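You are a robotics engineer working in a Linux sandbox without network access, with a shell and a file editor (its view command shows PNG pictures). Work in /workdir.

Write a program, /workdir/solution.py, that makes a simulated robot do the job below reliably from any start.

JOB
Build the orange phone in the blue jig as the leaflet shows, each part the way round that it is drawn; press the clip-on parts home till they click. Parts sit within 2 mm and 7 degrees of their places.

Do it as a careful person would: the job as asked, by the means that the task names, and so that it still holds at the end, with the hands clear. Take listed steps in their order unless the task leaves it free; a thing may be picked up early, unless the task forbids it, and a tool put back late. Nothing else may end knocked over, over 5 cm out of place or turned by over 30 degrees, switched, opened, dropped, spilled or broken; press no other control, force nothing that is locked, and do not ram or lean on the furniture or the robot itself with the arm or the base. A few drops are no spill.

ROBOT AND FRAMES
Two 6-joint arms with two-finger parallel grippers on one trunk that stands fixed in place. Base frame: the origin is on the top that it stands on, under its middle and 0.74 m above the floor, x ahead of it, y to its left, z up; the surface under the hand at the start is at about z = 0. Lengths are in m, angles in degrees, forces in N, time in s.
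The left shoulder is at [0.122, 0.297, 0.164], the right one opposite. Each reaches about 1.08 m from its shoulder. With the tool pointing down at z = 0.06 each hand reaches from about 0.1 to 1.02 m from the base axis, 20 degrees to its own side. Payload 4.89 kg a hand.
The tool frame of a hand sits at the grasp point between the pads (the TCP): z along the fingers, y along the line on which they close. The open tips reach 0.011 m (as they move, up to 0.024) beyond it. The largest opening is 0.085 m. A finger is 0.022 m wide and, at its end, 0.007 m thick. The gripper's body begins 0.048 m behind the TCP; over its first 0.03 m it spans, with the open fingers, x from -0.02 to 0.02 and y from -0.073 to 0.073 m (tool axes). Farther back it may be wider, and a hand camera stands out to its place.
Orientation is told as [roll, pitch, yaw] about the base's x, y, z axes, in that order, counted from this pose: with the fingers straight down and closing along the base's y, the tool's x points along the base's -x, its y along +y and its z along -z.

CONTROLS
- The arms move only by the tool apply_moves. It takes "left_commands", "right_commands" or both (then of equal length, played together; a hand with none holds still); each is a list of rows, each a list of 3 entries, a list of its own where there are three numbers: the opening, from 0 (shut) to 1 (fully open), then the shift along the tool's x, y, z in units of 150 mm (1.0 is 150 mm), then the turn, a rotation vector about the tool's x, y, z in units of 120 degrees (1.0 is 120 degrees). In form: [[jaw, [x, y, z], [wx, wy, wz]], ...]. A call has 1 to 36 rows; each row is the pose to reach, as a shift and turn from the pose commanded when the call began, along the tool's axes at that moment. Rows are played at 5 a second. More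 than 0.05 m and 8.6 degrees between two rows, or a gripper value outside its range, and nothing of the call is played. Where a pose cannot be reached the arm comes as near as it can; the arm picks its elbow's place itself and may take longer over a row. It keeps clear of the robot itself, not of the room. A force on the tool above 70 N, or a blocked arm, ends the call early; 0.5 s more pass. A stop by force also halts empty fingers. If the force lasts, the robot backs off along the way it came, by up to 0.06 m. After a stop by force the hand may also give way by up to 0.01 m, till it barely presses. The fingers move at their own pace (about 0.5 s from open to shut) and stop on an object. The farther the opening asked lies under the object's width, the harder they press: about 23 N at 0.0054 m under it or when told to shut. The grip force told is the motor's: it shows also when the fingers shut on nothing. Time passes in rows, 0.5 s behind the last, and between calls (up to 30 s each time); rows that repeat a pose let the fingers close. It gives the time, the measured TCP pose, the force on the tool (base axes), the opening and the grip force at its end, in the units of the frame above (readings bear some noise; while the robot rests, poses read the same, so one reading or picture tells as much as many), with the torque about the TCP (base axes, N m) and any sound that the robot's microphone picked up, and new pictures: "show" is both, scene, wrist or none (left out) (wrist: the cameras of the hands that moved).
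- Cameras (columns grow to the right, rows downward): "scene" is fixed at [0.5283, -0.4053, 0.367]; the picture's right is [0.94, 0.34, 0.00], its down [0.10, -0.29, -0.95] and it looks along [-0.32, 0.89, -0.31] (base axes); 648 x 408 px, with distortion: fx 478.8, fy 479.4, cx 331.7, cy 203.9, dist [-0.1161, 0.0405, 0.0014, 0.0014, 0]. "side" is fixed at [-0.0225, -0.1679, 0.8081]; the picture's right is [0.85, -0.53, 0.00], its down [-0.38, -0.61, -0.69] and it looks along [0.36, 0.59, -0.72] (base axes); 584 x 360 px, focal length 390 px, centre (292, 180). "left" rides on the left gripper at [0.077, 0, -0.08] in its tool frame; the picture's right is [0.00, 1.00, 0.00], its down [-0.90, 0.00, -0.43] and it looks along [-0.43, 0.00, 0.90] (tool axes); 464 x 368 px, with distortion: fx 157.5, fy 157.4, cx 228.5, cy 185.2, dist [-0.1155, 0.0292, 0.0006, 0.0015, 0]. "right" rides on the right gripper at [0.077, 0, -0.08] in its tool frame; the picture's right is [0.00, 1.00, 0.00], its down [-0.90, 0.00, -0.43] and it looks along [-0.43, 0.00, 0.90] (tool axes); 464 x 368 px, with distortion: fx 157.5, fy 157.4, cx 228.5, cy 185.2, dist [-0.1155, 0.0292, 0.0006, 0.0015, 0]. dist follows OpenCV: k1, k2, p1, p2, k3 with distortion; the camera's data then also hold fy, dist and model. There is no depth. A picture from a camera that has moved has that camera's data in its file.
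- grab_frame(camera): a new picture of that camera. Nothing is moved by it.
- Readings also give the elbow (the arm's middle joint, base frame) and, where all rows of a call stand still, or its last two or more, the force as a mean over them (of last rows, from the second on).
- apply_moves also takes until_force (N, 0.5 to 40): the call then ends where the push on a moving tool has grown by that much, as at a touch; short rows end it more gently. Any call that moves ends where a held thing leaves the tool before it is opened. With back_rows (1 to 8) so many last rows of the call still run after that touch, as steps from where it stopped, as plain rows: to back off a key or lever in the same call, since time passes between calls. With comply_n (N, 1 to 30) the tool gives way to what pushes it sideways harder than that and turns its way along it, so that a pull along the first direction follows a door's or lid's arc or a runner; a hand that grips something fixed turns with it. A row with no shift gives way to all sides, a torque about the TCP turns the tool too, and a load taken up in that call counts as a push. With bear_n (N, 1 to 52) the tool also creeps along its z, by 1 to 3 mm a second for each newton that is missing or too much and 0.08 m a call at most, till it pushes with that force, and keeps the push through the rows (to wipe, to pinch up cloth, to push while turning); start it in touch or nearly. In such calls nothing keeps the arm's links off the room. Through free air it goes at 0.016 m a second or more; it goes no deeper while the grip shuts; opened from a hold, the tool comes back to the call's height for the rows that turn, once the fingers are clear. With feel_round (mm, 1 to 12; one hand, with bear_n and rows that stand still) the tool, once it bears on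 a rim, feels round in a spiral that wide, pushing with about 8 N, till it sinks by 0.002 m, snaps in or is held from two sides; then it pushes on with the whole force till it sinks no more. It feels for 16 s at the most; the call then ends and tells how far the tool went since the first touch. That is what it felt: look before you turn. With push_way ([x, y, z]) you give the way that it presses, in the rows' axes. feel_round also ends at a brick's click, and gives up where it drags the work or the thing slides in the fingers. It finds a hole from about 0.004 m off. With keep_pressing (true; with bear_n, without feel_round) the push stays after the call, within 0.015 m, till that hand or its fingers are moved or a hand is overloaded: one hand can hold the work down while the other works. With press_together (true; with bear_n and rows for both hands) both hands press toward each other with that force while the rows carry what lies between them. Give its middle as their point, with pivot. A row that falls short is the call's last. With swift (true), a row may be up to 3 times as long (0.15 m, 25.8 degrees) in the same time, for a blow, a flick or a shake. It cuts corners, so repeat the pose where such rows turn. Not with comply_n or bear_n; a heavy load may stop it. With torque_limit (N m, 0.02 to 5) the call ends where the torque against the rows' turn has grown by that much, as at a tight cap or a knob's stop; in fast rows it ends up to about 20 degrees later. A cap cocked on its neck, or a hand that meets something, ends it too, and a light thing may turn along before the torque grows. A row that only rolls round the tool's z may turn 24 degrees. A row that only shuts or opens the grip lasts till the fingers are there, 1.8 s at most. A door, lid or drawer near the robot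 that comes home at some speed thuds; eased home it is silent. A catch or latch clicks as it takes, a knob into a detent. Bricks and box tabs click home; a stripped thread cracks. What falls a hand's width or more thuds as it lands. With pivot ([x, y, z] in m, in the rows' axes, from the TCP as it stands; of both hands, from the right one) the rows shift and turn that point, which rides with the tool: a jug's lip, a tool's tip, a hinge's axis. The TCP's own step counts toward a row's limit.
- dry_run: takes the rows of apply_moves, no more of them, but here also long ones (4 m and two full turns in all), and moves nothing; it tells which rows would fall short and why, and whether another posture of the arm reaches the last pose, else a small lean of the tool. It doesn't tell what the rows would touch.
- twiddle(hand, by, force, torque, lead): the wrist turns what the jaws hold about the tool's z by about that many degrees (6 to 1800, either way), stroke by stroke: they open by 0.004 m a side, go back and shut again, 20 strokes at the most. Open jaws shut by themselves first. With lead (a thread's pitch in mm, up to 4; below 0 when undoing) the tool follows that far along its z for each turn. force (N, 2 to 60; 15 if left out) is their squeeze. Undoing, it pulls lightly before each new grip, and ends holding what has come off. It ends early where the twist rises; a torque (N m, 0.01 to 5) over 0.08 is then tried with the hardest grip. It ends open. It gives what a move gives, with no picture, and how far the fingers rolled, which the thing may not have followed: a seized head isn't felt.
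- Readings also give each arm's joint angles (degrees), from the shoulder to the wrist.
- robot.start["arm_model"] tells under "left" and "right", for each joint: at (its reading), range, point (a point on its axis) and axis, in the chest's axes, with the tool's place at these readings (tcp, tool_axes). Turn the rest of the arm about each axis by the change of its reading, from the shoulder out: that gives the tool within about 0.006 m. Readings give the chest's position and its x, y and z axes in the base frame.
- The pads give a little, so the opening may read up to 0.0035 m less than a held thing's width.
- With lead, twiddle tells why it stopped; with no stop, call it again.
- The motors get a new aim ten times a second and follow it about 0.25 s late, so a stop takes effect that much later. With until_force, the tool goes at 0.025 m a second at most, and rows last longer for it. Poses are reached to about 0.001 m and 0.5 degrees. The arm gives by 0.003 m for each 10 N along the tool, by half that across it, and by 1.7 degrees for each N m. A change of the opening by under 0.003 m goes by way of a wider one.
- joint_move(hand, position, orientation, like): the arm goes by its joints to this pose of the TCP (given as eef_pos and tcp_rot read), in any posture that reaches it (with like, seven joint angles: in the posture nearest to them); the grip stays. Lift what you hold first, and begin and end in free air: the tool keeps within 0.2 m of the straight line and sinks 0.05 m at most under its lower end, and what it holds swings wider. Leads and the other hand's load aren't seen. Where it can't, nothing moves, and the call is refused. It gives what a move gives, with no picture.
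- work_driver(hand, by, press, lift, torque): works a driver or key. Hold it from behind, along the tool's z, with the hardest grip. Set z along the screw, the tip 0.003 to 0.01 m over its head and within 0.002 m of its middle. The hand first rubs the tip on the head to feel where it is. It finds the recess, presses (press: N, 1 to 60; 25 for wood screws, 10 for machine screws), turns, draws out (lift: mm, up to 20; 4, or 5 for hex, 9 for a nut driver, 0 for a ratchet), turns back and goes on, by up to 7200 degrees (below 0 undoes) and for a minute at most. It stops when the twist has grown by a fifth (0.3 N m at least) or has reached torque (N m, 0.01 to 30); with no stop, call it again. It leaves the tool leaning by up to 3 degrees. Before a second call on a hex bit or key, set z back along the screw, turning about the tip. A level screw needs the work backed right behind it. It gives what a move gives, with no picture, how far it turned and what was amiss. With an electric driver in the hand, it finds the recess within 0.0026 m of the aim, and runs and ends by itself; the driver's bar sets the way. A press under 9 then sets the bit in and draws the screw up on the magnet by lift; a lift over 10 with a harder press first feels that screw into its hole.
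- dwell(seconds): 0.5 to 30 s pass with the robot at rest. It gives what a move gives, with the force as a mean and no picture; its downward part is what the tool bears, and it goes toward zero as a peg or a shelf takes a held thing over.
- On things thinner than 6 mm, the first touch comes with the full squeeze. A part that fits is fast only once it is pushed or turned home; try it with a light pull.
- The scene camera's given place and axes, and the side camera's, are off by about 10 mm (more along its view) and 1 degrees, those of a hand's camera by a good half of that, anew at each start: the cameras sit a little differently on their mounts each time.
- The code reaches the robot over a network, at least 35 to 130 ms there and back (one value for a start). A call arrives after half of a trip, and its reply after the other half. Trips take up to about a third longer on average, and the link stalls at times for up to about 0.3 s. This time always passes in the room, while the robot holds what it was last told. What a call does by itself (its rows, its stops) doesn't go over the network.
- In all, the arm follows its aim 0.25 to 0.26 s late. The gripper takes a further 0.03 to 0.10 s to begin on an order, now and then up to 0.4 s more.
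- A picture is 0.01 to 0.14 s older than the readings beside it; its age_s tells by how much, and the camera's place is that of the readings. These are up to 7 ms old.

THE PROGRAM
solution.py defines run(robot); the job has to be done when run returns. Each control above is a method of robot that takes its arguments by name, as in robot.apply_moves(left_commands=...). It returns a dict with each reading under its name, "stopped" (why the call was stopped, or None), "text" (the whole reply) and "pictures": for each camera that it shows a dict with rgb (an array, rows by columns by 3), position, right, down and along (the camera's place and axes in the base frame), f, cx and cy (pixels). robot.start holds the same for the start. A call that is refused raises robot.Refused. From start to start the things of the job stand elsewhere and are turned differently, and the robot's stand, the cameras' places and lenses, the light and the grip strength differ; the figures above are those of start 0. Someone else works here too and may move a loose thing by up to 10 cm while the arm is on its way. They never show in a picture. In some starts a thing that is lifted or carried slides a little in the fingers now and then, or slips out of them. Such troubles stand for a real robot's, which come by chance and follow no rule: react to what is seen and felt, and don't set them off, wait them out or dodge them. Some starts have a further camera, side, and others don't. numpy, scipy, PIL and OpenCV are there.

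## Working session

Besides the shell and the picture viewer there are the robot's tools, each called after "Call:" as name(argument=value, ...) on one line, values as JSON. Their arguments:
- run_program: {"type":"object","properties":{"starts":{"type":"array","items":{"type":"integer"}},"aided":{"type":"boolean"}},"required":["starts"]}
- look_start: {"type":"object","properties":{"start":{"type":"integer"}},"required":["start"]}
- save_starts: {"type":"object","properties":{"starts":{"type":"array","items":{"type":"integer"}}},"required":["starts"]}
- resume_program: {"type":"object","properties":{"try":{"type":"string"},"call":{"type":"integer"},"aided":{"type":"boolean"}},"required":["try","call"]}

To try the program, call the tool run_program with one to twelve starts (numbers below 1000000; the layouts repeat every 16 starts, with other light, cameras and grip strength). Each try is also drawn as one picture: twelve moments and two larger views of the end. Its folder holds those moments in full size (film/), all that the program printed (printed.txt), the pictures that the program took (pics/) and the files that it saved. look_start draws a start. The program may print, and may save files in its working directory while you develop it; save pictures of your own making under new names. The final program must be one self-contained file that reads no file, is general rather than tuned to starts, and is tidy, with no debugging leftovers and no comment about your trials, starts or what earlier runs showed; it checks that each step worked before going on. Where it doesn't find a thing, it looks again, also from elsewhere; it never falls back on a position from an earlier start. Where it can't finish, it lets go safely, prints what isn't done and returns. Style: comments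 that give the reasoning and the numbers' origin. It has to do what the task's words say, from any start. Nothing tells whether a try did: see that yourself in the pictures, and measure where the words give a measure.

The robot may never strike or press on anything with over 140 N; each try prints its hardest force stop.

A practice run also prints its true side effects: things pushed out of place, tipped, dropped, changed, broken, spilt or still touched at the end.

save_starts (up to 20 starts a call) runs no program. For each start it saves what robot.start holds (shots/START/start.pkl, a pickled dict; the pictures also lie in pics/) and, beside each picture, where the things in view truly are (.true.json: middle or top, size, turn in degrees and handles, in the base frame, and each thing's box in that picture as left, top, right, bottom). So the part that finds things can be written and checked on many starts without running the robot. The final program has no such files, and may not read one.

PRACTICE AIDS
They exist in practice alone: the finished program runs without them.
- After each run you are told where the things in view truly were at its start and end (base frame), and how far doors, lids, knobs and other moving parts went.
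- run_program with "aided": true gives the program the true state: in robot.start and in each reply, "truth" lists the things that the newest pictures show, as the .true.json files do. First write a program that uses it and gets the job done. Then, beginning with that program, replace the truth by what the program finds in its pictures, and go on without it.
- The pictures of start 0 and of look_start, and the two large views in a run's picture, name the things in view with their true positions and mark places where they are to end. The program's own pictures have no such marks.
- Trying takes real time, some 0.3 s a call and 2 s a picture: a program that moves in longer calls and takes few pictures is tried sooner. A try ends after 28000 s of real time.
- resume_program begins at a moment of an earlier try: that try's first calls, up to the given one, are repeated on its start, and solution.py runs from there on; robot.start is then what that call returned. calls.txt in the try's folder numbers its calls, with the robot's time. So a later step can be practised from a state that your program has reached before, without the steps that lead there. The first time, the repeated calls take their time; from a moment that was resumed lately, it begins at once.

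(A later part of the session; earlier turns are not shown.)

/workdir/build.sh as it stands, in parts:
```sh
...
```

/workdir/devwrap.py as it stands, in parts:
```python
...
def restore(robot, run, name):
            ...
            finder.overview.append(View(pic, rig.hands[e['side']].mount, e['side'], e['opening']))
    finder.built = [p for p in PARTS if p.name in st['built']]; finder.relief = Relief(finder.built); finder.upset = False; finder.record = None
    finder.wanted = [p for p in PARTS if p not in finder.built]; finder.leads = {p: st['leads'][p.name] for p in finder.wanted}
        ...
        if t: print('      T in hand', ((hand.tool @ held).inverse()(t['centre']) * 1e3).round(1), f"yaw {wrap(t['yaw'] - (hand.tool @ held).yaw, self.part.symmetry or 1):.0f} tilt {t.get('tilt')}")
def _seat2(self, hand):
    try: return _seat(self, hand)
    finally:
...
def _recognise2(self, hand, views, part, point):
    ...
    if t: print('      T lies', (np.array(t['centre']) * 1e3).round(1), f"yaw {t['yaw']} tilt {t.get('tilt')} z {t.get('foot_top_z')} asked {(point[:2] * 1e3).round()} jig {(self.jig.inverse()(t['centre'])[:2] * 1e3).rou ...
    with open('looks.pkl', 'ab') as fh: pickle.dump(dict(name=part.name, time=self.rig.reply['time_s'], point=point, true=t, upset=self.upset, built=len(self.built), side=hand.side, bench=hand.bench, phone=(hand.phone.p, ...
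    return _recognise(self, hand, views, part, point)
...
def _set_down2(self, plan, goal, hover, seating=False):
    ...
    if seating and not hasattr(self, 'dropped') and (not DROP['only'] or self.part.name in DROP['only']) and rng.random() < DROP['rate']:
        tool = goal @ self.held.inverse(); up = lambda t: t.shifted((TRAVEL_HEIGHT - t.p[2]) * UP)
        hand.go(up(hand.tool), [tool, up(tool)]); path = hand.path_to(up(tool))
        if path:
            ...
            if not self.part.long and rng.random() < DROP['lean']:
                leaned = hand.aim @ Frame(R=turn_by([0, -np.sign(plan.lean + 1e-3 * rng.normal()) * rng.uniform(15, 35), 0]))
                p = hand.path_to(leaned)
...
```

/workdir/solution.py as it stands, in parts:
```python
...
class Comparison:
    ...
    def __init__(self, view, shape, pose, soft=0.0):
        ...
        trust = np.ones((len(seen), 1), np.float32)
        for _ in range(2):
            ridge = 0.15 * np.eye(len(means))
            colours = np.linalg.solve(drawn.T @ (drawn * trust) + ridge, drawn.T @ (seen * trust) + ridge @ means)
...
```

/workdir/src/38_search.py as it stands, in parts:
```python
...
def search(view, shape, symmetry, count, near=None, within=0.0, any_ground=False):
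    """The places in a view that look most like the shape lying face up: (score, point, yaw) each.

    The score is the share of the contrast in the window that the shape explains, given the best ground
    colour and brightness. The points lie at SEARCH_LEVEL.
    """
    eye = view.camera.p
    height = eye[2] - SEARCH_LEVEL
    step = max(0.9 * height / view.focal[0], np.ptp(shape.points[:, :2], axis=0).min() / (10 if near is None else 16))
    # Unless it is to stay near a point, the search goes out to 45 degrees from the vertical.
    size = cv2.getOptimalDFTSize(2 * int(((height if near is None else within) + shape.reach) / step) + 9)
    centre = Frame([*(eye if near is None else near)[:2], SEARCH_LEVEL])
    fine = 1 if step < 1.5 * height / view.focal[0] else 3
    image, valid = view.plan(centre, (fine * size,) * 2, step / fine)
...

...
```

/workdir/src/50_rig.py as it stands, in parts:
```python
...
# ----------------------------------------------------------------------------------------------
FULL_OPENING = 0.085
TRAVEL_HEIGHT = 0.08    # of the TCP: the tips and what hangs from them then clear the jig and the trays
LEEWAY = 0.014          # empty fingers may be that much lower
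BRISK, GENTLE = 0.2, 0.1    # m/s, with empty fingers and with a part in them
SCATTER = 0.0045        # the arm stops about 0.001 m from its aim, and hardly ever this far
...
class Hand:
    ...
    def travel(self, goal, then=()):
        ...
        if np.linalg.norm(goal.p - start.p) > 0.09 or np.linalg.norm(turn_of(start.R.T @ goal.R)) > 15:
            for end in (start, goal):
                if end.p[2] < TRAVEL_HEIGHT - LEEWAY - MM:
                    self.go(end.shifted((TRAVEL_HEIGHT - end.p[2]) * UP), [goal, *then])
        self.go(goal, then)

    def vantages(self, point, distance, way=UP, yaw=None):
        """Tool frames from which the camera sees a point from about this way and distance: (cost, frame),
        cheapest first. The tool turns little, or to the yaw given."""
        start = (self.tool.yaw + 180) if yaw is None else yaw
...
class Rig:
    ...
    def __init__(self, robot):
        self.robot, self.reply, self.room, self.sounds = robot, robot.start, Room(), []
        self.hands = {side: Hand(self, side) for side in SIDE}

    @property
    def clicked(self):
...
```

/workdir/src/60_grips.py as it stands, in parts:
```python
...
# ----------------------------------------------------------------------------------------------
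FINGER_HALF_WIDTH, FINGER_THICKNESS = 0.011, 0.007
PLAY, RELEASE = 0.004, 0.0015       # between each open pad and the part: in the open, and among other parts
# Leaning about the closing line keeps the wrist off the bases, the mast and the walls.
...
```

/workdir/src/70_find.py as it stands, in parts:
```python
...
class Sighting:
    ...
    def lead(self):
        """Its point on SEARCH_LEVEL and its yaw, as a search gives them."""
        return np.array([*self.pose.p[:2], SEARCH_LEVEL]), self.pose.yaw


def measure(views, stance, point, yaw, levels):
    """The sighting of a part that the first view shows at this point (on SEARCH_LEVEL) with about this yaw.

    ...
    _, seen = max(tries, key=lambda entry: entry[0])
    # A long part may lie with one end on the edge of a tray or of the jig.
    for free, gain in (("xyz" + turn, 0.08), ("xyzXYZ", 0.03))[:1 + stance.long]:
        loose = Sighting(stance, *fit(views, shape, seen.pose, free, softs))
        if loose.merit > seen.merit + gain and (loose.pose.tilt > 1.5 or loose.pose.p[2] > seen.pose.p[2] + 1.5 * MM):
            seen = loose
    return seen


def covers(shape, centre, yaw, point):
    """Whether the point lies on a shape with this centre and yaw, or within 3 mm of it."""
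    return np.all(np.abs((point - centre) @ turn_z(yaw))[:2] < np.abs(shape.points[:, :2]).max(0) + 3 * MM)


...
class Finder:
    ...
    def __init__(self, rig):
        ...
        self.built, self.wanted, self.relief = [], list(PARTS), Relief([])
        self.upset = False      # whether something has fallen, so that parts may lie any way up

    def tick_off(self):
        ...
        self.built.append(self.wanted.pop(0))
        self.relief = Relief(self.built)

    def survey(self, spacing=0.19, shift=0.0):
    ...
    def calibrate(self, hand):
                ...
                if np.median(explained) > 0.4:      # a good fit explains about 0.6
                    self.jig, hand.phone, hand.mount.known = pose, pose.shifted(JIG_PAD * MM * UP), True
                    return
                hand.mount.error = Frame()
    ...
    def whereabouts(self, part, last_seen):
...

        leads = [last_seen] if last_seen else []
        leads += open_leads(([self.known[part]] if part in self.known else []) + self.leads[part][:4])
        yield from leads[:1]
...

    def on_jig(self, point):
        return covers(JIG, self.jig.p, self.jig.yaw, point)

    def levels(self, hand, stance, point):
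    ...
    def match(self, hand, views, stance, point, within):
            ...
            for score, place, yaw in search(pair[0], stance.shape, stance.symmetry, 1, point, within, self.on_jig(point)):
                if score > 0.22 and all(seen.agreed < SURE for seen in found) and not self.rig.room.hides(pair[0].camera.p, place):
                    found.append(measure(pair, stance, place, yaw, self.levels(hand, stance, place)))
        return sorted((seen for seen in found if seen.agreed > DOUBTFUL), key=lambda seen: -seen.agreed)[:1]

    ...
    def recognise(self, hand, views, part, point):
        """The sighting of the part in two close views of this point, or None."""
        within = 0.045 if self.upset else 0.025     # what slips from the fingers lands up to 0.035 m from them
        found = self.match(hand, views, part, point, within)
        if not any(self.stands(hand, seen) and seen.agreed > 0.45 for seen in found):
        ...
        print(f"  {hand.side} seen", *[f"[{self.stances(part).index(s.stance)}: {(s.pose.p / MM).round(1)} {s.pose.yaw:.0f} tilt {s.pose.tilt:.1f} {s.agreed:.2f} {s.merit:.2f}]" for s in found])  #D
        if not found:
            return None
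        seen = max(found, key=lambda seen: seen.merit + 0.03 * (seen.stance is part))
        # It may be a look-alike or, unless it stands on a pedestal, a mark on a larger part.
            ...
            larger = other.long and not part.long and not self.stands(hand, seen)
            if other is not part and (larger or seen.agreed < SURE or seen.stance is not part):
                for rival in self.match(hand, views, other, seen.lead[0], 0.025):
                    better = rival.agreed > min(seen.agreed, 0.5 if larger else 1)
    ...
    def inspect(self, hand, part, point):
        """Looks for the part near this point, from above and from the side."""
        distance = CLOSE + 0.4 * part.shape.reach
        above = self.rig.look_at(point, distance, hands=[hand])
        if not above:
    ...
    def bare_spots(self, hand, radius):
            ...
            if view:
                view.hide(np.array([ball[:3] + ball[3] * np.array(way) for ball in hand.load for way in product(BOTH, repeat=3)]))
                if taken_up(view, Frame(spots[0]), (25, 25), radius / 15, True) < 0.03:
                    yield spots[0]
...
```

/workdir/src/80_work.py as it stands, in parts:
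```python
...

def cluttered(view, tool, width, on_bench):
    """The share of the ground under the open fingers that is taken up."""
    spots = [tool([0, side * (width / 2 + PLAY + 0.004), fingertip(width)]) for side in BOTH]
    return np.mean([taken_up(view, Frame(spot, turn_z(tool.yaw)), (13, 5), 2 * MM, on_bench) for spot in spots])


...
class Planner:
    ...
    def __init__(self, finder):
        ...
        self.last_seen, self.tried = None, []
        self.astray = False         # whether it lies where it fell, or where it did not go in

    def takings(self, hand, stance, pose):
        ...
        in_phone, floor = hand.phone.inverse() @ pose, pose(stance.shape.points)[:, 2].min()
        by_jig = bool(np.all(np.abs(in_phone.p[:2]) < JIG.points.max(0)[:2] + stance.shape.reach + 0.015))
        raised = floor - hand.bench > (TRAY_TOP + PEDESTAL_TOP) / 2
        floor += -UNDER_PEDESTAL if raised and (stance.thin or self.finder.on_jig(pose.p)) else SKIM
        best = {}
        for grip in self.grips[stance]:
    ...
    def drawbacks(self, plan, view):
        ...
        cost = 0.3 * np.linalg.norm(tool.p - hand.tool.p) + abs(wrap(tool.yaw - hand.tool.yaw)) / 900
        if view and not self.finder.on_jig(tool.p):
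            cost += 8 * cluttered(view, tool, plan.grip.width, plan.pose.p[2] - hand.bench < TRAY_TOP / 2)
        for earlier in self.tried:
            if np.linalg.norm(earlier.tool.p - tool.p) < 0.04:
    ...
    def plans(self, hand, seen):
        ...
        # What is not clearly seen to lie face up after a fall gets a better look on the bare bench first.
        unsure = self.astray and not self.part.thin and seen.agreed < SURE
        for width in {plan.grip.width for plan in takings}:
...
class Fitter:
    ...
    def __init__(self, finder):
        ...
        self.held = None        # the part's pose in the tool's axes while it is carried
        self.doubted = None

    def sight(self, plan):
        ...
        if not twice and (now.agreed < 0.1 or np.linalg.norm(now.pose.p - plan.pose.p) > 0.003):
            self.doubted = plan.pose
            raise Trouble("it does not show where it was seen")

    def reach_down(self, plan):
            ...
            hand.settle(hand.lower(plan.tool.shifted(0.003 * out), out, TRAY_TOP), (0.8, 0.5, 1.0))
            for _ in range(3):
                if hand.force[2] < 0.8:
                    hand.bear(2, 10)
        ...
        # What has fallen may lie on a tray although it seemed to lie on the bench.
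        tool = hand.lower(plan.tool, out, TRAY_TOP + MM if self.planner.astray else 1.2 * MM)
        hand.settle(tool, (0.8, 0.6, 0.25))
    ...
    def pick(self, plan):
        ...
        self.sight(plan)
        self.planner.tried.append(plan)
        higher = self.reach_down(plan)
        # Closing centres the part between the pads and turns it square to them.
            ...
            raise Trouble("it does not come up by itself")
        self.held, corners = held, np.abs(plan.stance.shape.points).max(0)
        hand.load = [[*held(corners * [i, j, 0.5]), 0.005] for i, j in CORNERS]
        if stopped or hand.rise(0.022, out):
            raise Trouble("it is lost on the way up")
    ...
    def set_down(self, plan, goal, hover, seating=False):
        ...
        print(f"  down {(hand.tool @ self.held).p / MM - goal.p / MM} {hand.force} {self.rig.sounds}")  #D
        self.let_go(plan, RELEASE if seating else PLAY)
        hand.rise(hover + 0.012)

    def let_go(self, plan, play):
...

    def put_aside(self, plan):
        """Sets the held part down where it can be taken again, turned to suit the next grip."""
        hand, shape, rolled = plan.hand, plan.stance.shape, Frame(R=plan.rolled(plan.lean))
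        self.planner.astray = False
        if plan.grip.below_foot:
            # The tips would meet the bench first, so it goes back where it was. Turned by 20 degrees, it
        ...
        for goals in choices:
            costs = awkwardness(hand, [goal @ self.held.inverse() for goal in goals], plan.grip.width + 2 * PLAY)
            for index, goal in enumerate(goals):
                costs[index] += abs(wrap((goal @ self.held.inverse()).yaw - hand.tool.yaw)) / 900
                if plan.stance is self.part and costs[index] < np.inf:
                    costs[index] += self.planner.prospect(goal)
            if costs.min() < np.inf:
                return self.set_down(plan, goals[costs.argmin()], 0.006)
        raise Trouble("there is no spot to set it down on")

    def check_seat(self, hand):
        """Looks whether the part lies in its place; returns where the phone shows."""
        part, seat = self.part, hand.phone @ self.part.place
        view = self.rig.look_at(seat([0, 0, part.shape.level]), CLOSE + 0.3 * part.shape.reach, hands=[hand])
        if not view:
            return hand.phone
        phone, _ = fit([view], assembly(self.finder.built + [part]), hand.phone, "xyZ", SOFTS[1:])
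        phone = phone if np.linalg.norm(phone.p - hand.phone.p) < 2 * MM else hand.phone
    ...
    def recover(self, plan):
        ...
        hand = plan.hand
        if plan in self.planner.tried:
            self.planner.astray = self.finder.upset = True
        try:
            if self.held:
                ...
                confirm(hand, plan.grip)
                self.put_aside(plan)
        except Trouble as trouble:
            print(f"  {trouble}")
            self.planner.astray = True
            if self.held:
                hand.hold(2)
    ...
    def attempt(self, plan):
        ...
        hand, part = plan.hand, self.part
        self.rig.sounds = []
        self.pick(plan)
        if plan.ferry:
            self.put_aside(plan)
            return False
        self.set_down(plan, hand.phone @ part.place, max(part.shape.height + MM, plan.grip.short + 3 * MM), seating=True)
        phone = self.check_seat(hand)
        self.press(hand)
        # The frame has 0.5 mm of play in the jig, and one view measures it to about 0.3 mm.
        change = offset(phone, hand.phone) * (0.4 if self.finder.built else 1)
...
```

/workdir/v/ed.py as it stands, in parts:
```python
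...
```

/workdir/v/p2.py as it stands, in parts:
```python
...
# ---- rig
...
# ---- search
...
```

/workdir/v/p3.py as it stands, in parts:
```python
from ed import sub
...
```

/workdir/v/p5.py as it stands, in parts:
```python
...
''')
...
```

```bash
cd /workdir && cat > v/p6.py <<'EOF'
from ed import sub
# ---- low carry
F='50_rig.py'
sub(F, '''TRAVEL_HEIGHT = 0.08    # of the TCP: the tips and what hangs from them then clear the jig and the trays
LEEWAY = 0.014          # empty fingers may be that much lower
''', '''TRAVEL_HEIGHT = 0.08    # of the TCP: the tips then clear the jig and the trays
LEEWAY = 0.014          # they may be that much lower
HEADROOM = 0.009        # a part is carried only this far over the highest thing, so that it cannot fall far
''')
sub(F, '''            for end in (start, goal):
                if end.p[2] < TRAVEL_HEIGHT - LEEWAY - MM:
                    self.go(end.shifted((TRAVEL_HEIGHT - end.p[2]) * UP), [goal, *then])
''', '''            for end in (start, goal):
                lack, leeway = TRAVEL_HEIGHT - end.p[2], LEEWAY + MM
                if self.load:
                    tips = [[s * FINGER_HALF_WIDTH, 0, fingertip(self.opening)] for s in BOTH]
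                    lack, leeway = self.rig.highest + HEADROOM - end([*tips, *np.array(self.load)[:, :3]])[:, 2].min(), 2 * MM
                if lack > leeway:
                    self.go(end.shifted(lack * UP), [goal, *then])
''')
sub(F, '''        self.hands = {side: Hand(self, side) for side in SIDE}
''', '''        self.hands = {side: Hand(self, side) for side in SIDE}
        self.highest = 0.027        # of the things on the bench: the back cover with one end on a tray
''')
sub(F, "FULL_OPENING = 0.085\n", "FULL_OPENING, FINGER_HALF_WIDTH, FINGER_THICKNESS = 0.085, 0.011, 0.007\n")
sub('60_grips.py', "FINGER_HALF_WIDTH, FINGER_THICKNESS = 0.011, 0.007\n", "")
# ---- search level
F='38_search.py'
sub(F, "colour and brightness. The points lie at SEARCH_LEVEL.", "colour and brightness. The points lie at SEARCH_LEVEL, or as high as the point to stay near.")
sub(F, '''    eye = view.camera.p
    height = eye[2] - SEARCH_LEVEL
''', '''    centre = Frame([*view.camera.p[:2], SEARCH_LEVEL] if near is None else near)
    height = view.camera.p[2] - centre.p[2]
''')
sub(F, "    centre = Frame([*(eye if near is None else near)[:2], SEARCH_LEVEL])\n", "")
sub(F, "most like the shape lying face up:", "most like the shape:")
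# ---- finder
F='70_find.py'
sub(F, '''        """Its point on SEARCH_LEVEL and its yaw, as a search gives them."""
        return np.array([*self.pose.p[:2], SEARCH_LEVEL]), self.pose.yaw
''', '''        """Where to look for it again: its point and its yaw, as a search gives them."""
        return np.array([*self.pose.p[:2], SEARCH_LEVEL]), self.pose.yaw
''')
sub(F, "at this point (on SEARCH_LEVEL) with", "at this point with")
sub(F, '''    for free, gain in (("xyz" + turn, 0.08), ("xyzXYZ", 0.03))[:1 + stance.long]:
        loose = Sighting(stance, *fit(views, shape, seen.pose, free, softs))
''', '''    for free, gain, first in (("xyz" + turn, 0.08, ()), ("xyzXYZ", 0.03, (2.4 * MM,)))[:1 + stance.long]:
        loose = Sighting(stance, *fit(views, shape, seen.pose, free, first + softs))
''')
sub(F, '''        self.upset = False      # whether something has fallen, so that parts may lie any way up
''', '''        self.upset = False      # whether anything has fallen, so that parts may lie any way up
        self.astray = False     # whether the next part lies where it fell, or where it did not go in
        self.record = None      # a view of the jig from before that part was fetched
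''')
sub(F, '''        self.relief = Relief(self.built)
''', '''        self.relief, self.astray = Relief(self.built), False
        self.rig.highest = max(self.rig.highest, JIG_PAD * MM + self.built[-1].place.p[2] + self.built[-1].shape.height)
''')
sub(F, "self.jig, hand.phone, hand.mount.known = pose, pose.shifted(JIG_PAD * MM * UP), True\n", "self.jig, self.record = pose, views[-1]\n                    hand.phone, hand.mount.known = pose.shifted(JIG_PAD * MM * UP), True\n")
sub(F, '''        leads = [last_seen] if last_seen else []
''', '''        if self.astray and self.on_jig(last_seen[0], 0.04):
            yield from self.newcomers(part)
        leads = [last_seen] if last_seen else []
''')
sub(F, '''    def on_jig(self, point):
        return covers(JIG, self.jig.p, self.jig.yaw, point)
''', '''    def newcomers(self, part):
        """Leads to what has fallen on the jig. Among the phone's own parts a search would go wrong, but a
        second picture from the place of the record shows what is new."""
        hand, size = self.rig.hands[self.record.side], np.array([211, 125])
        hand.jaw, patch = min(self.record.opening, FULL_OPENING), hand.phone.shifted(0.008 * UP)
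        try:
            hand.travel(self.record.tool)
        except Trouble as trouble:
            print(f"  {trouble}")
            return
        (before, shown), (after, shows) = [view.plan(patch, size, MM) for view in (self.record, hand.look())]
        change = blur(np.log((after + 20) / (before + 20)), 1.0) * (shown & shows)[..., None]
        change = np.linalg.norm((change - blur(change, 15 + part.shape.reach / MM)) @ COLOUR_AXES, axis=-1)
        change = blur(np.minimum(change, 0.4), 0.4 * part.shape.reach / MM)
        row, column = np.unravel_index(change.argmax(), size)
        print(f"  change {change.max():.2f} median {np.median(change):.2f} at {(patch([*([row, column] - size // 2) * MM, 0]) / MM).round()}")  #D
        if change.max() > 0.1:
            yield patch([*([row, column] - size // 2) * MM, 0]), 0.0

    def on_jig(self, point, margin=0.0):
        return covers(JIG, self.jig.p, self.jig.yaw, point, margin)

    def at_level(self, point):
        """The point, at about the height of the face of a part that lies there."""
        if not self.on_jig(point):
            return np.array([*point[:2], SEARCH_LEVEL])
        ground = np.median(self.relief.under(self.jig.inverse()(point), 0.008))
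        return np.array([*point[:2], self.jig.p[2] + JIG_PAD * MM + ground + 0.005])
''')
sub(F, '''def covers(shape, centre, yaw, point):
    """Whether the point lies on a shape with this centre and yaw, or within 3 mm of it."""
    return np.all(np.abs((point - centre) @ turn_z(yaw))[:2] < np.abs(shape.points[:, :2]).max(0) + 3 * MM)
''', '''def covers(shape, centre, yaw, point, margin=3 * MM):
    """Whether the point lies on a shape with this centre and yaw, or within the margin round it."""
    return bool(np.all(np.abs((point - centre) @ turn_z(yaw))[:2] < np.abs(shape.points[:, :2]).max(0) + margin))
''')
sub(F, '''                if score > 0.22 and all(seen.agreed < SURE for seen in found) and not self.rig.room.hides(pair[0].camera.p, place):
                    found.append(measure(pair, stance, place, yaw, self.levels(hand, stance, place)))
''', '''                # The sheen on a large part, or things under its ends, spoil the score but not the fit.
                if score > (0.03 if stance.long else 0.22) and all(seen.agreed < SURE for seen in found):
                    if not self.rig.room.hides(pair[0].camera.p, place):
                        found.append(measure(pair, stance, place, yaw, self.levels(hand, stance, place)))
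''')
sub(F, '''        within = 0.045 if self.upset else 0.025     # what slips from the fingers lands up to 0.035 m from them
''', '''        # What slips from the fingers lands up to 0.035 m from them.
        within = 0.004 + 0.5 * part.shape.reach if self.on_jig(point) else 0.045 if self.astray else 0.025
''')
sub(F, '''        if not found:
            return None
        seen = max''', '''        found = [seen for seen in found if part.long or not any(
            np.linalg.norm(hand.phone(other.place.p) - seen.pose.p) < 3 * MM for other in self.built)]
        if not found:
            return None
        seen = max''')
sub(F, "self.match(hand, views, other, seen.lead[0], 0.025)", "self.match(hand, views, other, self.at_level(seen.pose.p), 0.025)")
sub(F, "            if other is not part and (larger or", "            if other is not part and not self.on_jig(seen.pose.p) and (larger or")
sub(F, "        distance = CLOSE + 0.4 * part.shape.reach\n        above =", "        distance, point = CLOSE + 0.4 * part.shape.reach, self.at_level(point)\n        above =")
sub(F, '''                view.hide(np.array([ball[:3] + ball[3] * np.array(way) for ball in hand.load for way in product(BOTH, repeat=3)]))
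''', '''                if hand.load:
                    view.hide([ball[:3] + ball[3] * np.array(way) for ball in hand.load for way in product(BOTH, repeat=3)])
''')
# ---- work
F='80_work.py'
sub(F, '''def cluttered(view, tool, width, on_bench):
    """The share of the ground under the open fingers that is taken up."""
    spots = [tool([0, side * (width / 2 + PLAY + 0.004), fingertip(width)]) for side in BOTH]
    return np.mean([taken_up(view, Frame(spot, turn_z(tool.yaw)), (13, 5), 2 * MM, on_bench) for spot in spots])
''', '''def cluttered(view, plan):
    """The share of the ground under an open finger that is taken up, for the finger that is worse off."""
    tips = plan.pose(plan.grip.tips)[:, 2].min() - plan.hand.bench
    on_bench = tips < (TRAY_TOP / 2 if plan.grip.by_feel else TRAY_TOP + SKIM / 2)
    spots = [plan.tool([0, side * (plan.grip.width / 2 + PLAY + 0.004), fingertip(plan.grip.width)]) for side in BOTH]
    return max(taken_up(view, Frame(spot, turn_z(plan.tool.yaw)), (13, 5), 2 * MM, on_bench) for spot in spots)
''')
sub(F, '''        if view and not self.finder.on_jig(tool.p):
            cost += 8 * cluttered(view, tool, plan.grip.width, plan.pose.p[2] - hand.bench < TRAY_TOP / 2)
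''', '''        # The fingers of a handle grip may stand on the part itself.
        if view and not self.finder.on_jig(tool.p):
            cost += (2 if plan.grip.by_feel else 8) * cluttered(view, plan)
''')
sub(F, '''        self.astray = False         # whether it lies where it fell, or where it did not go in
''', '')
sub(F, '''        by_jig = bool(np.all(np.abs(in_phone.p[:2]) < JIG.points.max(0)[:2] + stance.shape.reach + 0.015))
''', '''        by_jig = self.finder.on_jig(pose.p, stance.shape.reach + 0.015)
''')
sub(F, '''        floor += -UNDER_PEDESTAL if raised and (stance.thin or self.finder.on_jig(pose.p)) else SKIM
''', '''        # Under a thin part there may be room down to the bench; on the jig the relief tells.
        floor = max(floor - UNDER_PEDESTAL, hand.bench + SKIM) if stance.thin or self.finder.on_jig(pose.p) else floor + SKIM
''')
sub(F, "unsure = self.astray and", "unsure = self.finder.astray and")
sub(F, "        self.doubted = None\n", "        self.doubted, self.touched = None, False\n")
sub(F, '''            self.doubted = plan.pose
''', '''            self.doubted = plan.pose
            self.planner.tried.remove(plan)
''')
sub(F, "            for _ in range(3):\n                if hand.force[2] < 0.8:", "            for _ in range(2):\n                if hand.force[2] < 0.8:")
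sub(F, "if self.planner.astray else 1.2", "if self.finder.astray else 1.2")
sub(F, "        self.planner.tried.append(plan)\n        higher", "        self.touched = True\n        higher")
sub(F, '''        self.held, corners = held, np.abs(plan.stance.shape.points).max(0)
        hand.load = [[*held(corners * [i, j, 0.5]), 0.005] for i, j in CORNERS]
        if stopped or hand.rise(0.022, out):''', '''        self.held, corners = held, np.abs(plan.stance.shape.points).max(0)
        hand.load = [[*held(corners * [i, j, 0]), 0.005] for i, j in CORNERS]
        if stopped or hand.rise(0.019, out):''')
sub(F, '''    def put_aside(self, plan):
        """Sets the held part down where it can be taken again, turned to suit the next grip."""
        hand, shape, rolled = plan.hand, plan.stance.shape, Frame(R=plan.rolled(plan.lean))
        self.planner.astray = False
''', '''    def aside(self, plan):
        """A pose in which the part can be set down and taken again, turned to suit the next grip."""
        hand, shape, rolled = plan.hand, plan.stance.shape, Frame(R=plan.rolled(plan.lean))
''')
sub(F, '''            costs = awkwardness(hand, [goal @ self.held.inverse() for goal in goals], plan.grip.width + 2 * PLAY)
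            for index, goal in enumerate(goals):
                costs[index] += abs(wrap((goal @ self.held.inverse()).yaw - hand.tool.yaw)) / 900
''', '''            costs = awkwardness(hand, [goal @ plan.grip.tool for goal in goals], plan.grip.width + 2 * PLAY)
            for index, goal in enumerate(goals):
                costs[index] += abs(wrap((goal @ plan.grip.tool).yaw - plan.tool.yaw)) / 900
''')
sub(F, "                return self.set_down(plan, goals[costs.argmin()], 0.006)", "                return goals[costs.argmin()]")
sub(F, '''        self.let_go(plan, RELEASE if seating else PLAY)
''', '''        self.let_go(plan, RELEASE if seating else PLAY)
        self.finder.astray = False
''')
sub(F, '''        if plan in self.planner.tried:
            self.planner.astray = self.finder.upset = True
''', '''        if self.touched:
            self.finder.astray = self.finder.upset = True
''')
sub(F, "                self.put_aside(plan)\n        except", "                self.set_down(plan, self.aside(plan), 0.006)\n        except")
sub(F, "            self.planner.astray = True\n", "")
sub(F, '''        self.rig.sounds = []
        self.pick(plan)
        if plan.ferry:
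            self.put_aside(plan)
            return False
        self.set_down(plan, hand.phone @ part.place, max(part.shape.height + MM, plan.grip.short + 3 * MM), seating=True)
        phone = self.check_seat(hand)
        self.press(hand)
''', '''        self.rig.sounds, self.touched = [], False
        self.planner.tried.append(plan)
        goal = self.aside(plan) if plan.ferry else hand.phone @ part.place
        self.pick(plan)
        if plan.ferry:
            self.set_down(plan, goal, 0.006)
            return False
        self.set_down(plan, goal, max(part.shape.height + MM, plan.grip.short + 3 * MM), seating=True)
        view = self.rig.look_at(goal([0, 0, part.shape.level]), CLOSE + 0.3 * part.shape.reach, hands=[hand])
        phone = self.check_seat(hand, view) if view else hand.phone
        self.press(hand)
        self.finder.record = view or self.finder.record
''')
sub(F, '''    def check_seat(self, hand):
        """Looks whether the part lies in its place; returns where the phone shows."""
        part, seat = self.part, hand.phone @ self.part.place
        view = self.rig.look_at(seat([0, 0, part.shape.level]), CLOSE + 0.3 * part.shape.reach, hands=[hand])
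        if not view:
            return hand.phone
''', '''    def check_seat(self, hand, view):
        """Sees whether the part lies in its place; returns where the phone shows."""
        part = self.part
''')
W='/workdir/devwrap.py'
sub(W, "def _seat2(self, hand):\n    try: return _seat(self, hand)", "def _seat2(self, hand, view):\n    try: return _seat(self, hand, view)")
sub(W, "finder.upset = False; finder.record = None", "finder.upset = finder.astray = False; finder.record = None")
sub(W, "upset=self.upset,", "upset=self.upset, astray=self.astray,")
sub(W, '''up = lambda t: t.shifted((TRAVEL_HEIGHT - t.p[2]) * UP)
        hand.go(up(hand.tool), [tool, up(tool)]); path = hand.path_to(up(tool))''', '''tips = [[s * FINGER_HALF_WIDTH, 0, fingertip(hand.opening)] for s in BOTH]
        up = lambda t: t.shifted(max(0, self.rig.highest + HEADROOM - t([*tips, *np.array(hand.load)[:, :3]])[:, 2].min()) * UP)
        over = up(tool.shifted((hover + 0.012) * UP)); hand.go(up(hand.tool), [tool, over]); path = hand.path_to(over)''')
sub(W, "rng.uniform(15, 35), 0]))", "rng.uniform(15, 35), 0])); leaned = up(leaned)")
EOF
cd v && python3 p6.py && cd .. && cat > x_drop.py <<'EOF'
DROP.update(rate=1.0, only=[p.name for p in PARTS if p.name not in ('phone frame', 'main board')])
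EOF
./build.sh devwrap.py x_drop.py && python3 -m pyflakes solution.py 2>/dev/null | head; cat > v/offl.py <<'EOF'
from looks import *
class FakeRig: pass
def finder_for(l):
    st=ck(l['run'])['jig']; rig=FakeRig(); rig.room=Room(); rig.room.solids=st['room']
    f=Finder.__new__(Finder); f.rig=rig; f.jig=Frame(*st['jig']); f.built=PARTS[:l['built']]; f.wanted=PARTS[l['built']:]; f.relief=Relief(f.built)
    f.upset=l['upset']; f.astray=l.get('astray',l['upset']); f.known={}
    h=FakeRig(); h.side=l['side']; h.bench=l['bench']; h.phone=Frame(*l['phone'])
    return f,h
if __name__=='__main__':
  for run in sys.argv[1:]:
    for l in looks(run):
        if not l['upset'] or not l['true'] or np.linalg.norm((np.array(l['true']['centre'])-l['point'])[:2])>0.05: continue
        f,h=finder_for(l); t=l['true']; print(run,l['name'],l['call'],(np.array(t['centre'])*1e3),t['yaw'],t['tilt'],t['foot_top_z'])
        f.recognise(h,l['views'],l['part'],l['point'])
EOF
cd v && python3 offl.py 036_start64 036_start65
```

```text
036_start64 phone frame 118 [293. 583.  11.] -93.0 1 [0.006, 0.016]
  left seen [0: [292.5 581.8   5.2] -94 tilt 0.0 0.49 0.40]
036_start64 phone frame 136 [293. 582.  11.] -94.0 1 [0.006, 0.016]
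  left seen [0: [293.  581.3   5.2] -94 tilt 0.0 0.48 0.40]
036_start64 phone frame 177 [293. 582.  11.] -94.0 1 [0.006, 0.016]
  left seen [0: [293.3 581.1   5.2] -94 tilt 0.0 0.56 0.43]
036_start65 phone frame 123 [306. 264.  16.] -95.0 13 [0.005, 0.027]
  right seen [0: [304.4 262.    6.8] -95 tilt 3.8 0.37 0.22]
036_start65 phone frame 137 [313. 262.  15.] -95.0 11 [0.006, 0.025]
  right seen [0: [312.6 262.6  10.4] -95 tilt 11.3 0.73 0.64]
036_start65 phone frame 154 [315. 263.  15.] -96.0 10 [0.006, 0.024]
  left seen [0: [312.9 262.3   9.9] -96 tilt 10.9 0.70 0.59]
036_start65 phone frame 170 [315. 262.  15.] -96.0 10 [0.006, 0.024]
  left seen [0: [313.5 261.7   9.8] -96 tilt 9.5 0.71 0.60]
036_start65 phone frame 187 [320. 262.  12.] -97.0 4 [0.006, 0.018]
  left seen [0: [318.7 261.2   7.1] -97 tilt 4.0 0.73 0.59]
036_start65 phone frame 226 [320. 262.  12.] -97.0 4 [0.006, 0.018]
  left seen [0: [318.9 260.9   6.9] -97 tilt 4.6 0.70 0.60]
036_start65 phone frame 282 [320. 262.  12.] -97.0 4 [0.006, 0.018]
  left seen [0: [318.8 261.2   7. ] -97 tilt 4.6 0.69 0.55]
```

```bash
cd /workdir && cat > v/p7.py <<'EOF'
from ed import sub
F='70_find.py'
sub(F, '''    # A long part may lie with one end on the edge of a tray or of the jig.
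    for free, gain, first in (("xyz" + turn, 0.08, ()), ("xyzXYZ", 0.03, (2.4 * MM,)))[:1 + stance.long]:
        loose = Sighting(stance, *fit(views, shape, seen.pose, free, first + softs))
        if loose.merit > seen.merit + gain and (loose.pose.tilt > 1.5 or loose.pose.p[2] > seen.pose.p[2] + 1.5 * MM):
            seen = loose
    return seen
''', '''    level = seen.pose
    loose = Sighting(stance, *fit(views, shape, level, "xyz" + turn, softs))
    if loose.merit > seen.merit + 0.08 and loose.pose.p[2] > level.p[2] + 1.5 * MM:
        seen = loose
    # A long part may lie with one end or side on the edge of a tray, on the jig or on another part.
    for index, (x, y) in enumerate([(0, 0), (12, 0), (-12, 0), (0, 10), (0, -10)] * stance.long):
        if not index or DOUBTFUL / 2 < seen.agreed < SURE:
            guess = level @ Frame([0, 0, 0.004 * bool(index)], turn_by([x, y, 0]))
            loose = Sighting(stance, *fit(views, shape, guess, "xyzXYZ", softs))
            if loose.merit > seen.merit + 0.03 and (loose.pose.tilt > 1.5 or loose.pose.p[2] > level.p[2] + 1.5 * MM):
                seen = loose
    return seen
''')
EOF
cd v && python3 p7.py && time python3 offl.py 036_start64 036_start65 | head -12; cd .. && ./build.sh devwrap.py x_drop.py
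```

```text
036_start64 phone frame 118 [293. 583.  11.] -93.0 1 [0.006, 0.016]
Traceback (most recent call last):
  File "/workdir/v/offl.py", line 14, in <module>
    f.recognise(h,l['views'],l['part'],l['point'])
    ~~~~~~~~~~~^^^^^^^^^^^^^^^^^^^^^^^^^^^^^^^^^^^
  File "/workdir/src/70_find.py", line 293, in recognise
    found = self.match(hand, views, part, point, within)
  File "/workdir/src/70_find.py", line 282, in match
    found.append(measure(pair, stance, place, yaw, self.levels(hand, stance, place)))
                 ~~~~~~~^^^^^^^^^^^^^^^^^^^^^^^^^^^^^^^^^^^^^^^^^^^^^^^^^^^^^^^^^^^^
  File "/workdir/src/70_find.py", line 51, in measure
    for index, (x, y) in enumerate([(0, 0), (12, 0), (-12, 0), (0, 10), (0, -10)] * stance.long):
                                   ~~~~~~~~~~~~~~~~~~~~~~~~~~~~~~~~~~~~~~~~~~~~~~~^~~~~~~~~~~~~
TypeError: can't multiply sequence by non-int of type 'numpy.bool'

real	0m3.241s
user	0m3.310s
sys	0m0.088s
```

Call:
run_program(starts=[66,67,68,69], aided=true)

```text
start 66: the program ran to its end; ended at 198 s after 85 calls; force stops 0; side effects: none; picture: runs/037_start66/film.png
truly, at the start (base frame, m): phone frame middle [0.168, 0.226, 0.017], turned -82.0 degrees; earpiece middle [0.183, -0.318, 0.016], turned -96.0 degrees; selfie camera middle [0.306, -0.327, 0.016], turned -95.0 degrees; headphone jack middle [0.121, -0.313, 0.016], turned -95.0 degrees; loudspeaker middle [0.126, -0.251, 0.016], turned -90.0 degrees; vibration motor middle [0.249, -0.261, 0.015], turned -93.0 degrees; green main board middle [0.185, 0.1, 0.015], turned -81.0 degrees; blue port board middle [0.286, 0.069, 0.015], turned -86.0 degrees; teal battery middle [0.256, 0.277, 0.016], turned -78.0 degrees; fingerprint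 reader middle [0.245, -0.322, 0.015], turned -97.0 degrees; main camera middle [0.13, -0.189, 0.016], turned -96.0 degrees; wide camera middle [0.316, -0.203, 0.016], turned -93.0 degrees; square shield middle [0.192, -0.194, 0.015], turned -97.0 degrees; copper shield middle [0.311, -0.265, 0.015], turned -98.0 degrees; card reader middle [0.437, -0.356, 0.002], turned -113.0 degrees; orange link strip middle [0.376, 0.107, 0.013], turned -79.0 degrees
truly, at the end (base frame, m): phone frame middle [0.168, 0.226, 0.017], turned -82.0 degrees; earpiece middle [0.183, -0.318, 0.016], turned -96.0 degrees; selfie camera middle [0.306, -0.327, 0.016], turned -95.0 degrees; headphone jack middle [0.121, -0.313, 0.016], turned -95.0 degrees; loudspeaker middle [0.126, -0.251, 0.016], turned -90.0 degrees; vibration motor middle [0.249, -0.261, 0.015], turned -93.0 degrees; green main board middle [0.185, 0.1, 0.015], turned -81.0 degrees; blue port board middle [0.286, 0.069, 0.015], turned -86.0 degrees; teal battery middle [0.256, 0.277, 0.016], turned -78.0 degrees; fingerprint reader middle [0.245, -0.322, 0.015], turned -97.0 degrees; main camera middle [0.13, -0.189, 0.016], turned -96.0 degrees; wide camera middle [0.316, -0.203, 0.016], turned -93.0 degrees; square shield middle [0.192, -0.194, 0.015], turned -97.0 degrees; copper shield middle [0.311, -0.265, 0.015], turned -98.0 degrees; card reader middle [0.437, -0.356, 0.002], turned -113.0 degrees; orange link strip middle [0.376, 0.107, 0.013], turned -79.0 degrees
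~~~~^^^^^^^^^^^^^^^^^^^^^^^^
  File "solution.py", line 1641, in inspect
    return self.recognise(hand, views, part, point)
           ~~~~~~~~~~~~~~^^^^^^^^^^^^^^^^^^^^^^^^^^
  File "solution.py", line 2208, in _recognise2
    return _recognise(self, hand, views, part, point)
  File "solution.py", line 1608, in recognise
    found = self.match(hand, views, part, point, within)
  File "solution.py", line 1597, in match
    found.append(measure(pair, stance, place, yaw, self.levels(hand, stance, place)))
                 ~~~~~~~^^^^^^^^^^^^^^^^^^^^^^^^^^^^^^^^^^^^^^^^^^^^^^^^^^^^^^^^^^^^
  File "solution.py", line 1366, in measure
    for index, (x, y) in enumerate([(0, 0), (12, 0), (-12, 0), (0, 10), (0, -10)] * stance.long):
                                   ~~~~~~~~~~~~~~~~~~~~~~~~~~~~~~~~~~~~~~~~~~~~~~~^~~~~~~~~~~~~
TypeError: can't multiply sequence by non-int of type 'numpy.bool'

start 67: the program ran to its end; ended at 211 s after 89 calls; force stops 0; side effects: none; picture: runs/037_start67/film.png
truly, at the start (base frame, m): phone frame middle [0.247, 0.308, 0.017], turned -101.0 degrees; earpiece middle [0.322, -0.4, 0.016], turned -69.0 degrees; selfie camera middle [0.437, -0.354, 0.016], turned -69.0 degrees; headphone jack middle [0.265, -0.423, 0.016], turned -69.0 degrees; loudspeaker middle [0.242, -0.366, 0.016], turned -64.0 degrees; vibration motor middle [0.357, -0.319, 0.015], turned -67.0 degrees; green main board middle [0.223, 0.183, 0.015], turned -99.0 degrees; blue port board middle [0.308, 0.121, 0.015], turned -105.0 degrees; teal battery middle [0.348, 0.327, 0.016], turned -97.0 degrees; fingerprint reader middle [0.38, -0.377, 0.015], turned -70.0 degrees; main camera middle [0.219, -0.308, 0.016], turned -69.0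 degrees; wide camera middle [0.391, -0.239, 0.016], turned -67.0 degrees; square shield middle [0.276, -0.285, 0.015], turned -71.0 degrees; copper shield middle [0.414, -0.296, 0.015], turned -72.0 degrees; card reader middle [0.234, -0.43, 0.008], turned 129.0 degrees; orange link strip middle [0.406, 0.128, 0.013], turned -98.0 degrees
truly, at the end (base frame, m): phone frame middle [0.247, 0.308, 0.017], turned -101.0 degrees; earpiece middle [0.322, -0.4, 0.016], turned -69.0 degrees; selfie camera middle [0.437, -0.354, 0.016], turned -69.0 degrees; headphone jack middle [0.265, -0.423, 0.016], turned -69.0 degrees; loudspeaker middle [0.242, -0.366, 0.016], turned -64.0 degrees; vibration motor middle [0.357, -0.319, 0.015], turned -67.0 degrees; green main board middle [0.223, 0.183, 0.015], turned -99.0 degrees; blue port board middle [0.308, 0.121, 0.015], turned -105.0 degrees; teal battery middle [0.348, 0.327, 0.016], turned -97.0 degrees; fingerprint reader middle [0.38, -0.377, 0.015], turned -70.0 degrees; main camera middle [0.219, -0.308, 0.016], turned -69.0 degrees; wide camera middle [0.391, -0.239, 0.016], turned -67.0 degrees; square shield middle [0.276, -0.285, 0.015], turned -71.0 degrees; copper shield middle [0.414, -0.296, 0.015], turned -72.0 degrees; card reader middle [0.234, -0.43, 0.008], turned 129.0 degrees; orange link strip middle [0.406, 0.128, 0.013], turned -98.0 degrees
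~~~~^^^^^^^^^^^^^^^^^^^^^^^^
  File "solution.py", line 1641, in inspect
    return self.recognise(hand, views, part, point)
           ~~~~~~~~~~~~~~^^^^^^^^^^^^^^^^^^^^^^^^^^
  File "solution.py", line 2208, in _recognise2
    return _recognise(self, hand, views, part, point)
  File "solution.py", line 1608, in recognise
    found = self.match(hand, views, part, point, within)
  File "solution.py", line 1597, in match
    found.append(measure(pair, stance, place, yaw, self.levels(hand, stance, place)))
                 ~~~~~~~^^^^^^^^^^^^^^^^^^^^^^^^^^^^^^^^^^^^^^^^^^^^^^^^^^^^^^^^^^^^
  File "solution.py", line 1366, in measure
    for index, (x, y) in enumerate([(0, 0), (12, 0), (-12, 0), (0, 10), (0, -10)] * stance.long):
                                   ~~~~~~~~~~~~~~~~~~~~~~~~~~~~~~~~~~~~~~~~~~~~~~~^~~~~~~~~~~~~
TypeError: can't multiply sequence by non-int of type 'numpy.bool'

start 68: the program ran to its end; ended at 167 s after 78 calls; force stops 0; side effects: none; picture: runs/037_start68/film.png
truly, at the start (base frame, m): phone frame middle [0.218, 0.454, 0.017], turned -91.0 degrees; earpiece middle [0.176, -0.201, 0.016], turned -93.0 degrees; selfie camera middle [0.3, -0.205, 0.016], turned -93.0 degrees; headphone jack middle [0.114, -0.198, 0.016], turned -93.0 degrees; loudspeaker middle [0.117, -0.136, 0.016], turned -88.0 degrees; vibration motor middle [0.241, -0.141, 0.015], turned -91.0 degrees; green main board middle [0.215, 0.327, 0.015], turned -90.0 degrees; blue port board middle [0.309, 0.28, 0.015], turned -95.0 degrees; teal battery middle [0.313, 0.49, 0.016], turned -87.0 degrees; fingerprint reader middle [0.238, -0.203, 0.015], turned -95.0 degrees; main camera middle [0.119, -0.074, 0.016], turned -94.0 degrees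; wide camera middle [0.305, -0.082, 0.016], turned -91.0 degrees; square shield middle [0.181, -0.077, 0.015], turned -95.0 degrees; copper shield middle [0.303, -0.143, 0.015], turned -96.0 degrees; orange link strip middle [0.404, 0.303, 0.013], turned -89.0 degrees; large bracket middle [0.062, 0.267, 0.005], turned 118.0 degrees
truly, at the end (base frame, m): phone frame middle [0.218, 0.454, 0.017], turned -91.0 degrees; earpiece middle [0.176, -0.201, 0.016], turned -93.0 degrees; selfie camera middle [0.3, -0.205, 0.016], turned -93.0 degrees; headphone jack middle [0.114, -0.198, 0.016], turned -93.0 degrees; loudspeaker middle [0.117, -0.136, 0.016], turned -88.0 degrees; vibration motor middle [0.241, -0.141, 0.015], turned -91.0 degrees; green main board middle [0.215, 0.327, 0.015], turned -90.0 degrees; blue port board middle [0.309, 0.28, 0.015], turned -95.0 degrees; teal battery middle [0.313, 0.49, 0.016], turned -87.0 degrees; fingerprint reader middle [0.238, -0.203, 0.015], turned -95.0 degrees; main camera middle [0.119, -0.074, 0.016], turned -94.0 degrees; wide camera middle [0.305, -0.082, 0.016], turned -91.0 degrees; square shield middle [0.181, -0.077, 0.015], turned -95.0 degrees; copper shield middle [0.303, -0.143, 0.015], turned -96.0 degrees; card reader middle [0.133, 0.19, 0.002], turned 38.0 degrees; orange link strip middle [0.404, 0.303, 0.013], turned -89.0 degrees
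~~~~^^^^^^^^^^^^^^^^^^^^^^^^
  File "solution.py", line 1641, in inspect
    return self.recognise(hand, views, part, point)
           ~~~~~~~~~~~~~~^^^^^^^^^^^^^^^^^^^^^^^^^^
  File "solution.py", line 2208, in _recognise2
    return _recognise(self, hand, views, part, point)
  File "solution.py", line 1608, in recognise
    found = self.match(hand, views, part, point, within)
  File "solution.py", line 1597, in match
    found.append(measure(pair, stance, place, yaw, self.levels(hand, stance, place)))
                 ~~~~~~~^^^^^^^^^^^^^^^^^^^^^^^^^^^^^^^^^^^^^^^^^^^^^^^^^^^^^^^^^^^^
  File "solution.py", line 1366, in measure
    for index, (x, y) in enumerate([(0, 0), (12, 0), (-12, 0), (0, 10), (0, -10)] * stance.long):
                                   ~~~~~~~~~~~~~~~~~~~~~~~~~~~~~~~~~~~~~~~~~~~~~~~^~~~~~~~~~~~~
TypeError: can't multiply sequence by non-int of type 'numpy.bool'

start 69: the program ran to its end; ended at 175 s after 78 calls; force stops 0; side effects: none; picture: runs/037_start69/film.png
truly, at the start (base frame, m): phone frame middle [0.213, 0.458, 0.017], turned -90.0 degrees; earpiece middle [0.183, -0.193, 0.016], turned -93.0 degrees; selfie camera middle [0.307, -0.198, 0.016], turned -93.0 degrees; headphone jack middle [0.121, -0.191, 0.016], turned -93.0 degrees; loudspeaker middle [0.124, -0.129, 0.016], turned -88.0 degrees; vibration motor middle [0.247, -0.133, 0.015], turned -91.0 degrees; green main board middle [0.213, 0.331, 0.015], turned -89.0 degrees; blue port board middle [0.308, 0.286, 0.015], turned -94.0 degrees; teal battery middle [0.308, 0.496, 0.016], turned -86.0 degrees; fingerprint reader middle [0.245, -0.195, 0.015], turned -95.0 degrees; main camera middle [0.126, -0.067, 0.016], turned -94.0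 degrees; wide camera middle [0.312, -0.074, 0.016], turned -91.0 degrees; square shield middle [0.188, -0.069, 0.015], turned -95.0 degrees; copper shield middle [0.309, -0.136, 0.015], turned -96.0 degrees; card reader middle [0.131, 0.114, 0.002], turned 42.0 degrees; orange link strip middle [0.403, 0.311, 0.013], turned -87.0 degrees
truly, at the end (base frame, m): phone frame middle [0.213, 0.458, 0.017], turned -90.0 degrees; earpiece middle [0.183, -0.193, 0.016], turned -93.0 degrees; selfie camera middle [0.307, -0.198, 0.016], turned -93.0 degrees; headphone jack middle [0.121, -0.191, 0.016], turned -93.0 degrees; loudspeaker middle [0.124, -0.129, 0.016], turned -88.0 degrees; vibration motor middle [0.247, -0.133, 0.015], turned -91.0 degrees; green main board middle [0.213, 0.331, 0.015], turned -89.0 degrees; blue port board middle [0.308, 0.286, 0.015], turned -94.0 degrees; teal battery middle [0.308, 0.496, 0.016], turned -86.0 degrees; fingerprint reader middle [0.245, -0.195, 0.015], turned -95.0 degrees; main camera middle [0.126, -0.067, 0.016], turned -94.0 degrees; wide camera middle [0.312, -0.074, 0.016], turned -91.0 degrees; square shield middle [0.188, -0.069, 0.015], turned -95.0 degrees; copper shield middle [0.309, -0.136, 0.015], turned -96.0 degrees; card reader middle [0.131, 0.114, 0.002], turned 42.0 degrees; orange link strip middle [0.403, 0.311, 0.013], turned -87.0 degrees
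~~~~^^^^^^^^^^^^^^^^^^^^^^^^
  File "solution.py", line 1641, in inspect
    return self.recognise(hand, views, part, point)
           ~~~~~~~~~~~~~~^^^^^^^^^^^^^^^^^^^^^^^^^^
  File "solution.py", line 2208, in _recognise2
    return _recognise(self, hand, views, part, point)
  File "solution.py", line 1608, in recognise
    found = self.match(hand, views, part, point, within)
  File "solution.py", line 1597, in match
    found.append(measure(pair, stance, place, yaw, self.levels(hand, stance, place)))
                 ~~~~~~~^^^^^^^^^^^^^^^^^^^^^^^^^^^^^^^^^^^^^^^^^^^^^^^^^^^^^^^^^^^^
  File "solution.py", line 1366, in measure
    for index, (x, y) in enumerate([(0, 0), (12, 0), (-12, 0), (0, 10), (0, -10)] * stance.long):
                                   ~~~~~~~~~~~~~~~~~~~~~~~~~~~~~~~~~~~~~~~~~~~~~~~^~~~~~~~~~~~~
TypeError: can't multiply sequence by non-int of type 'numpy.bool'
```

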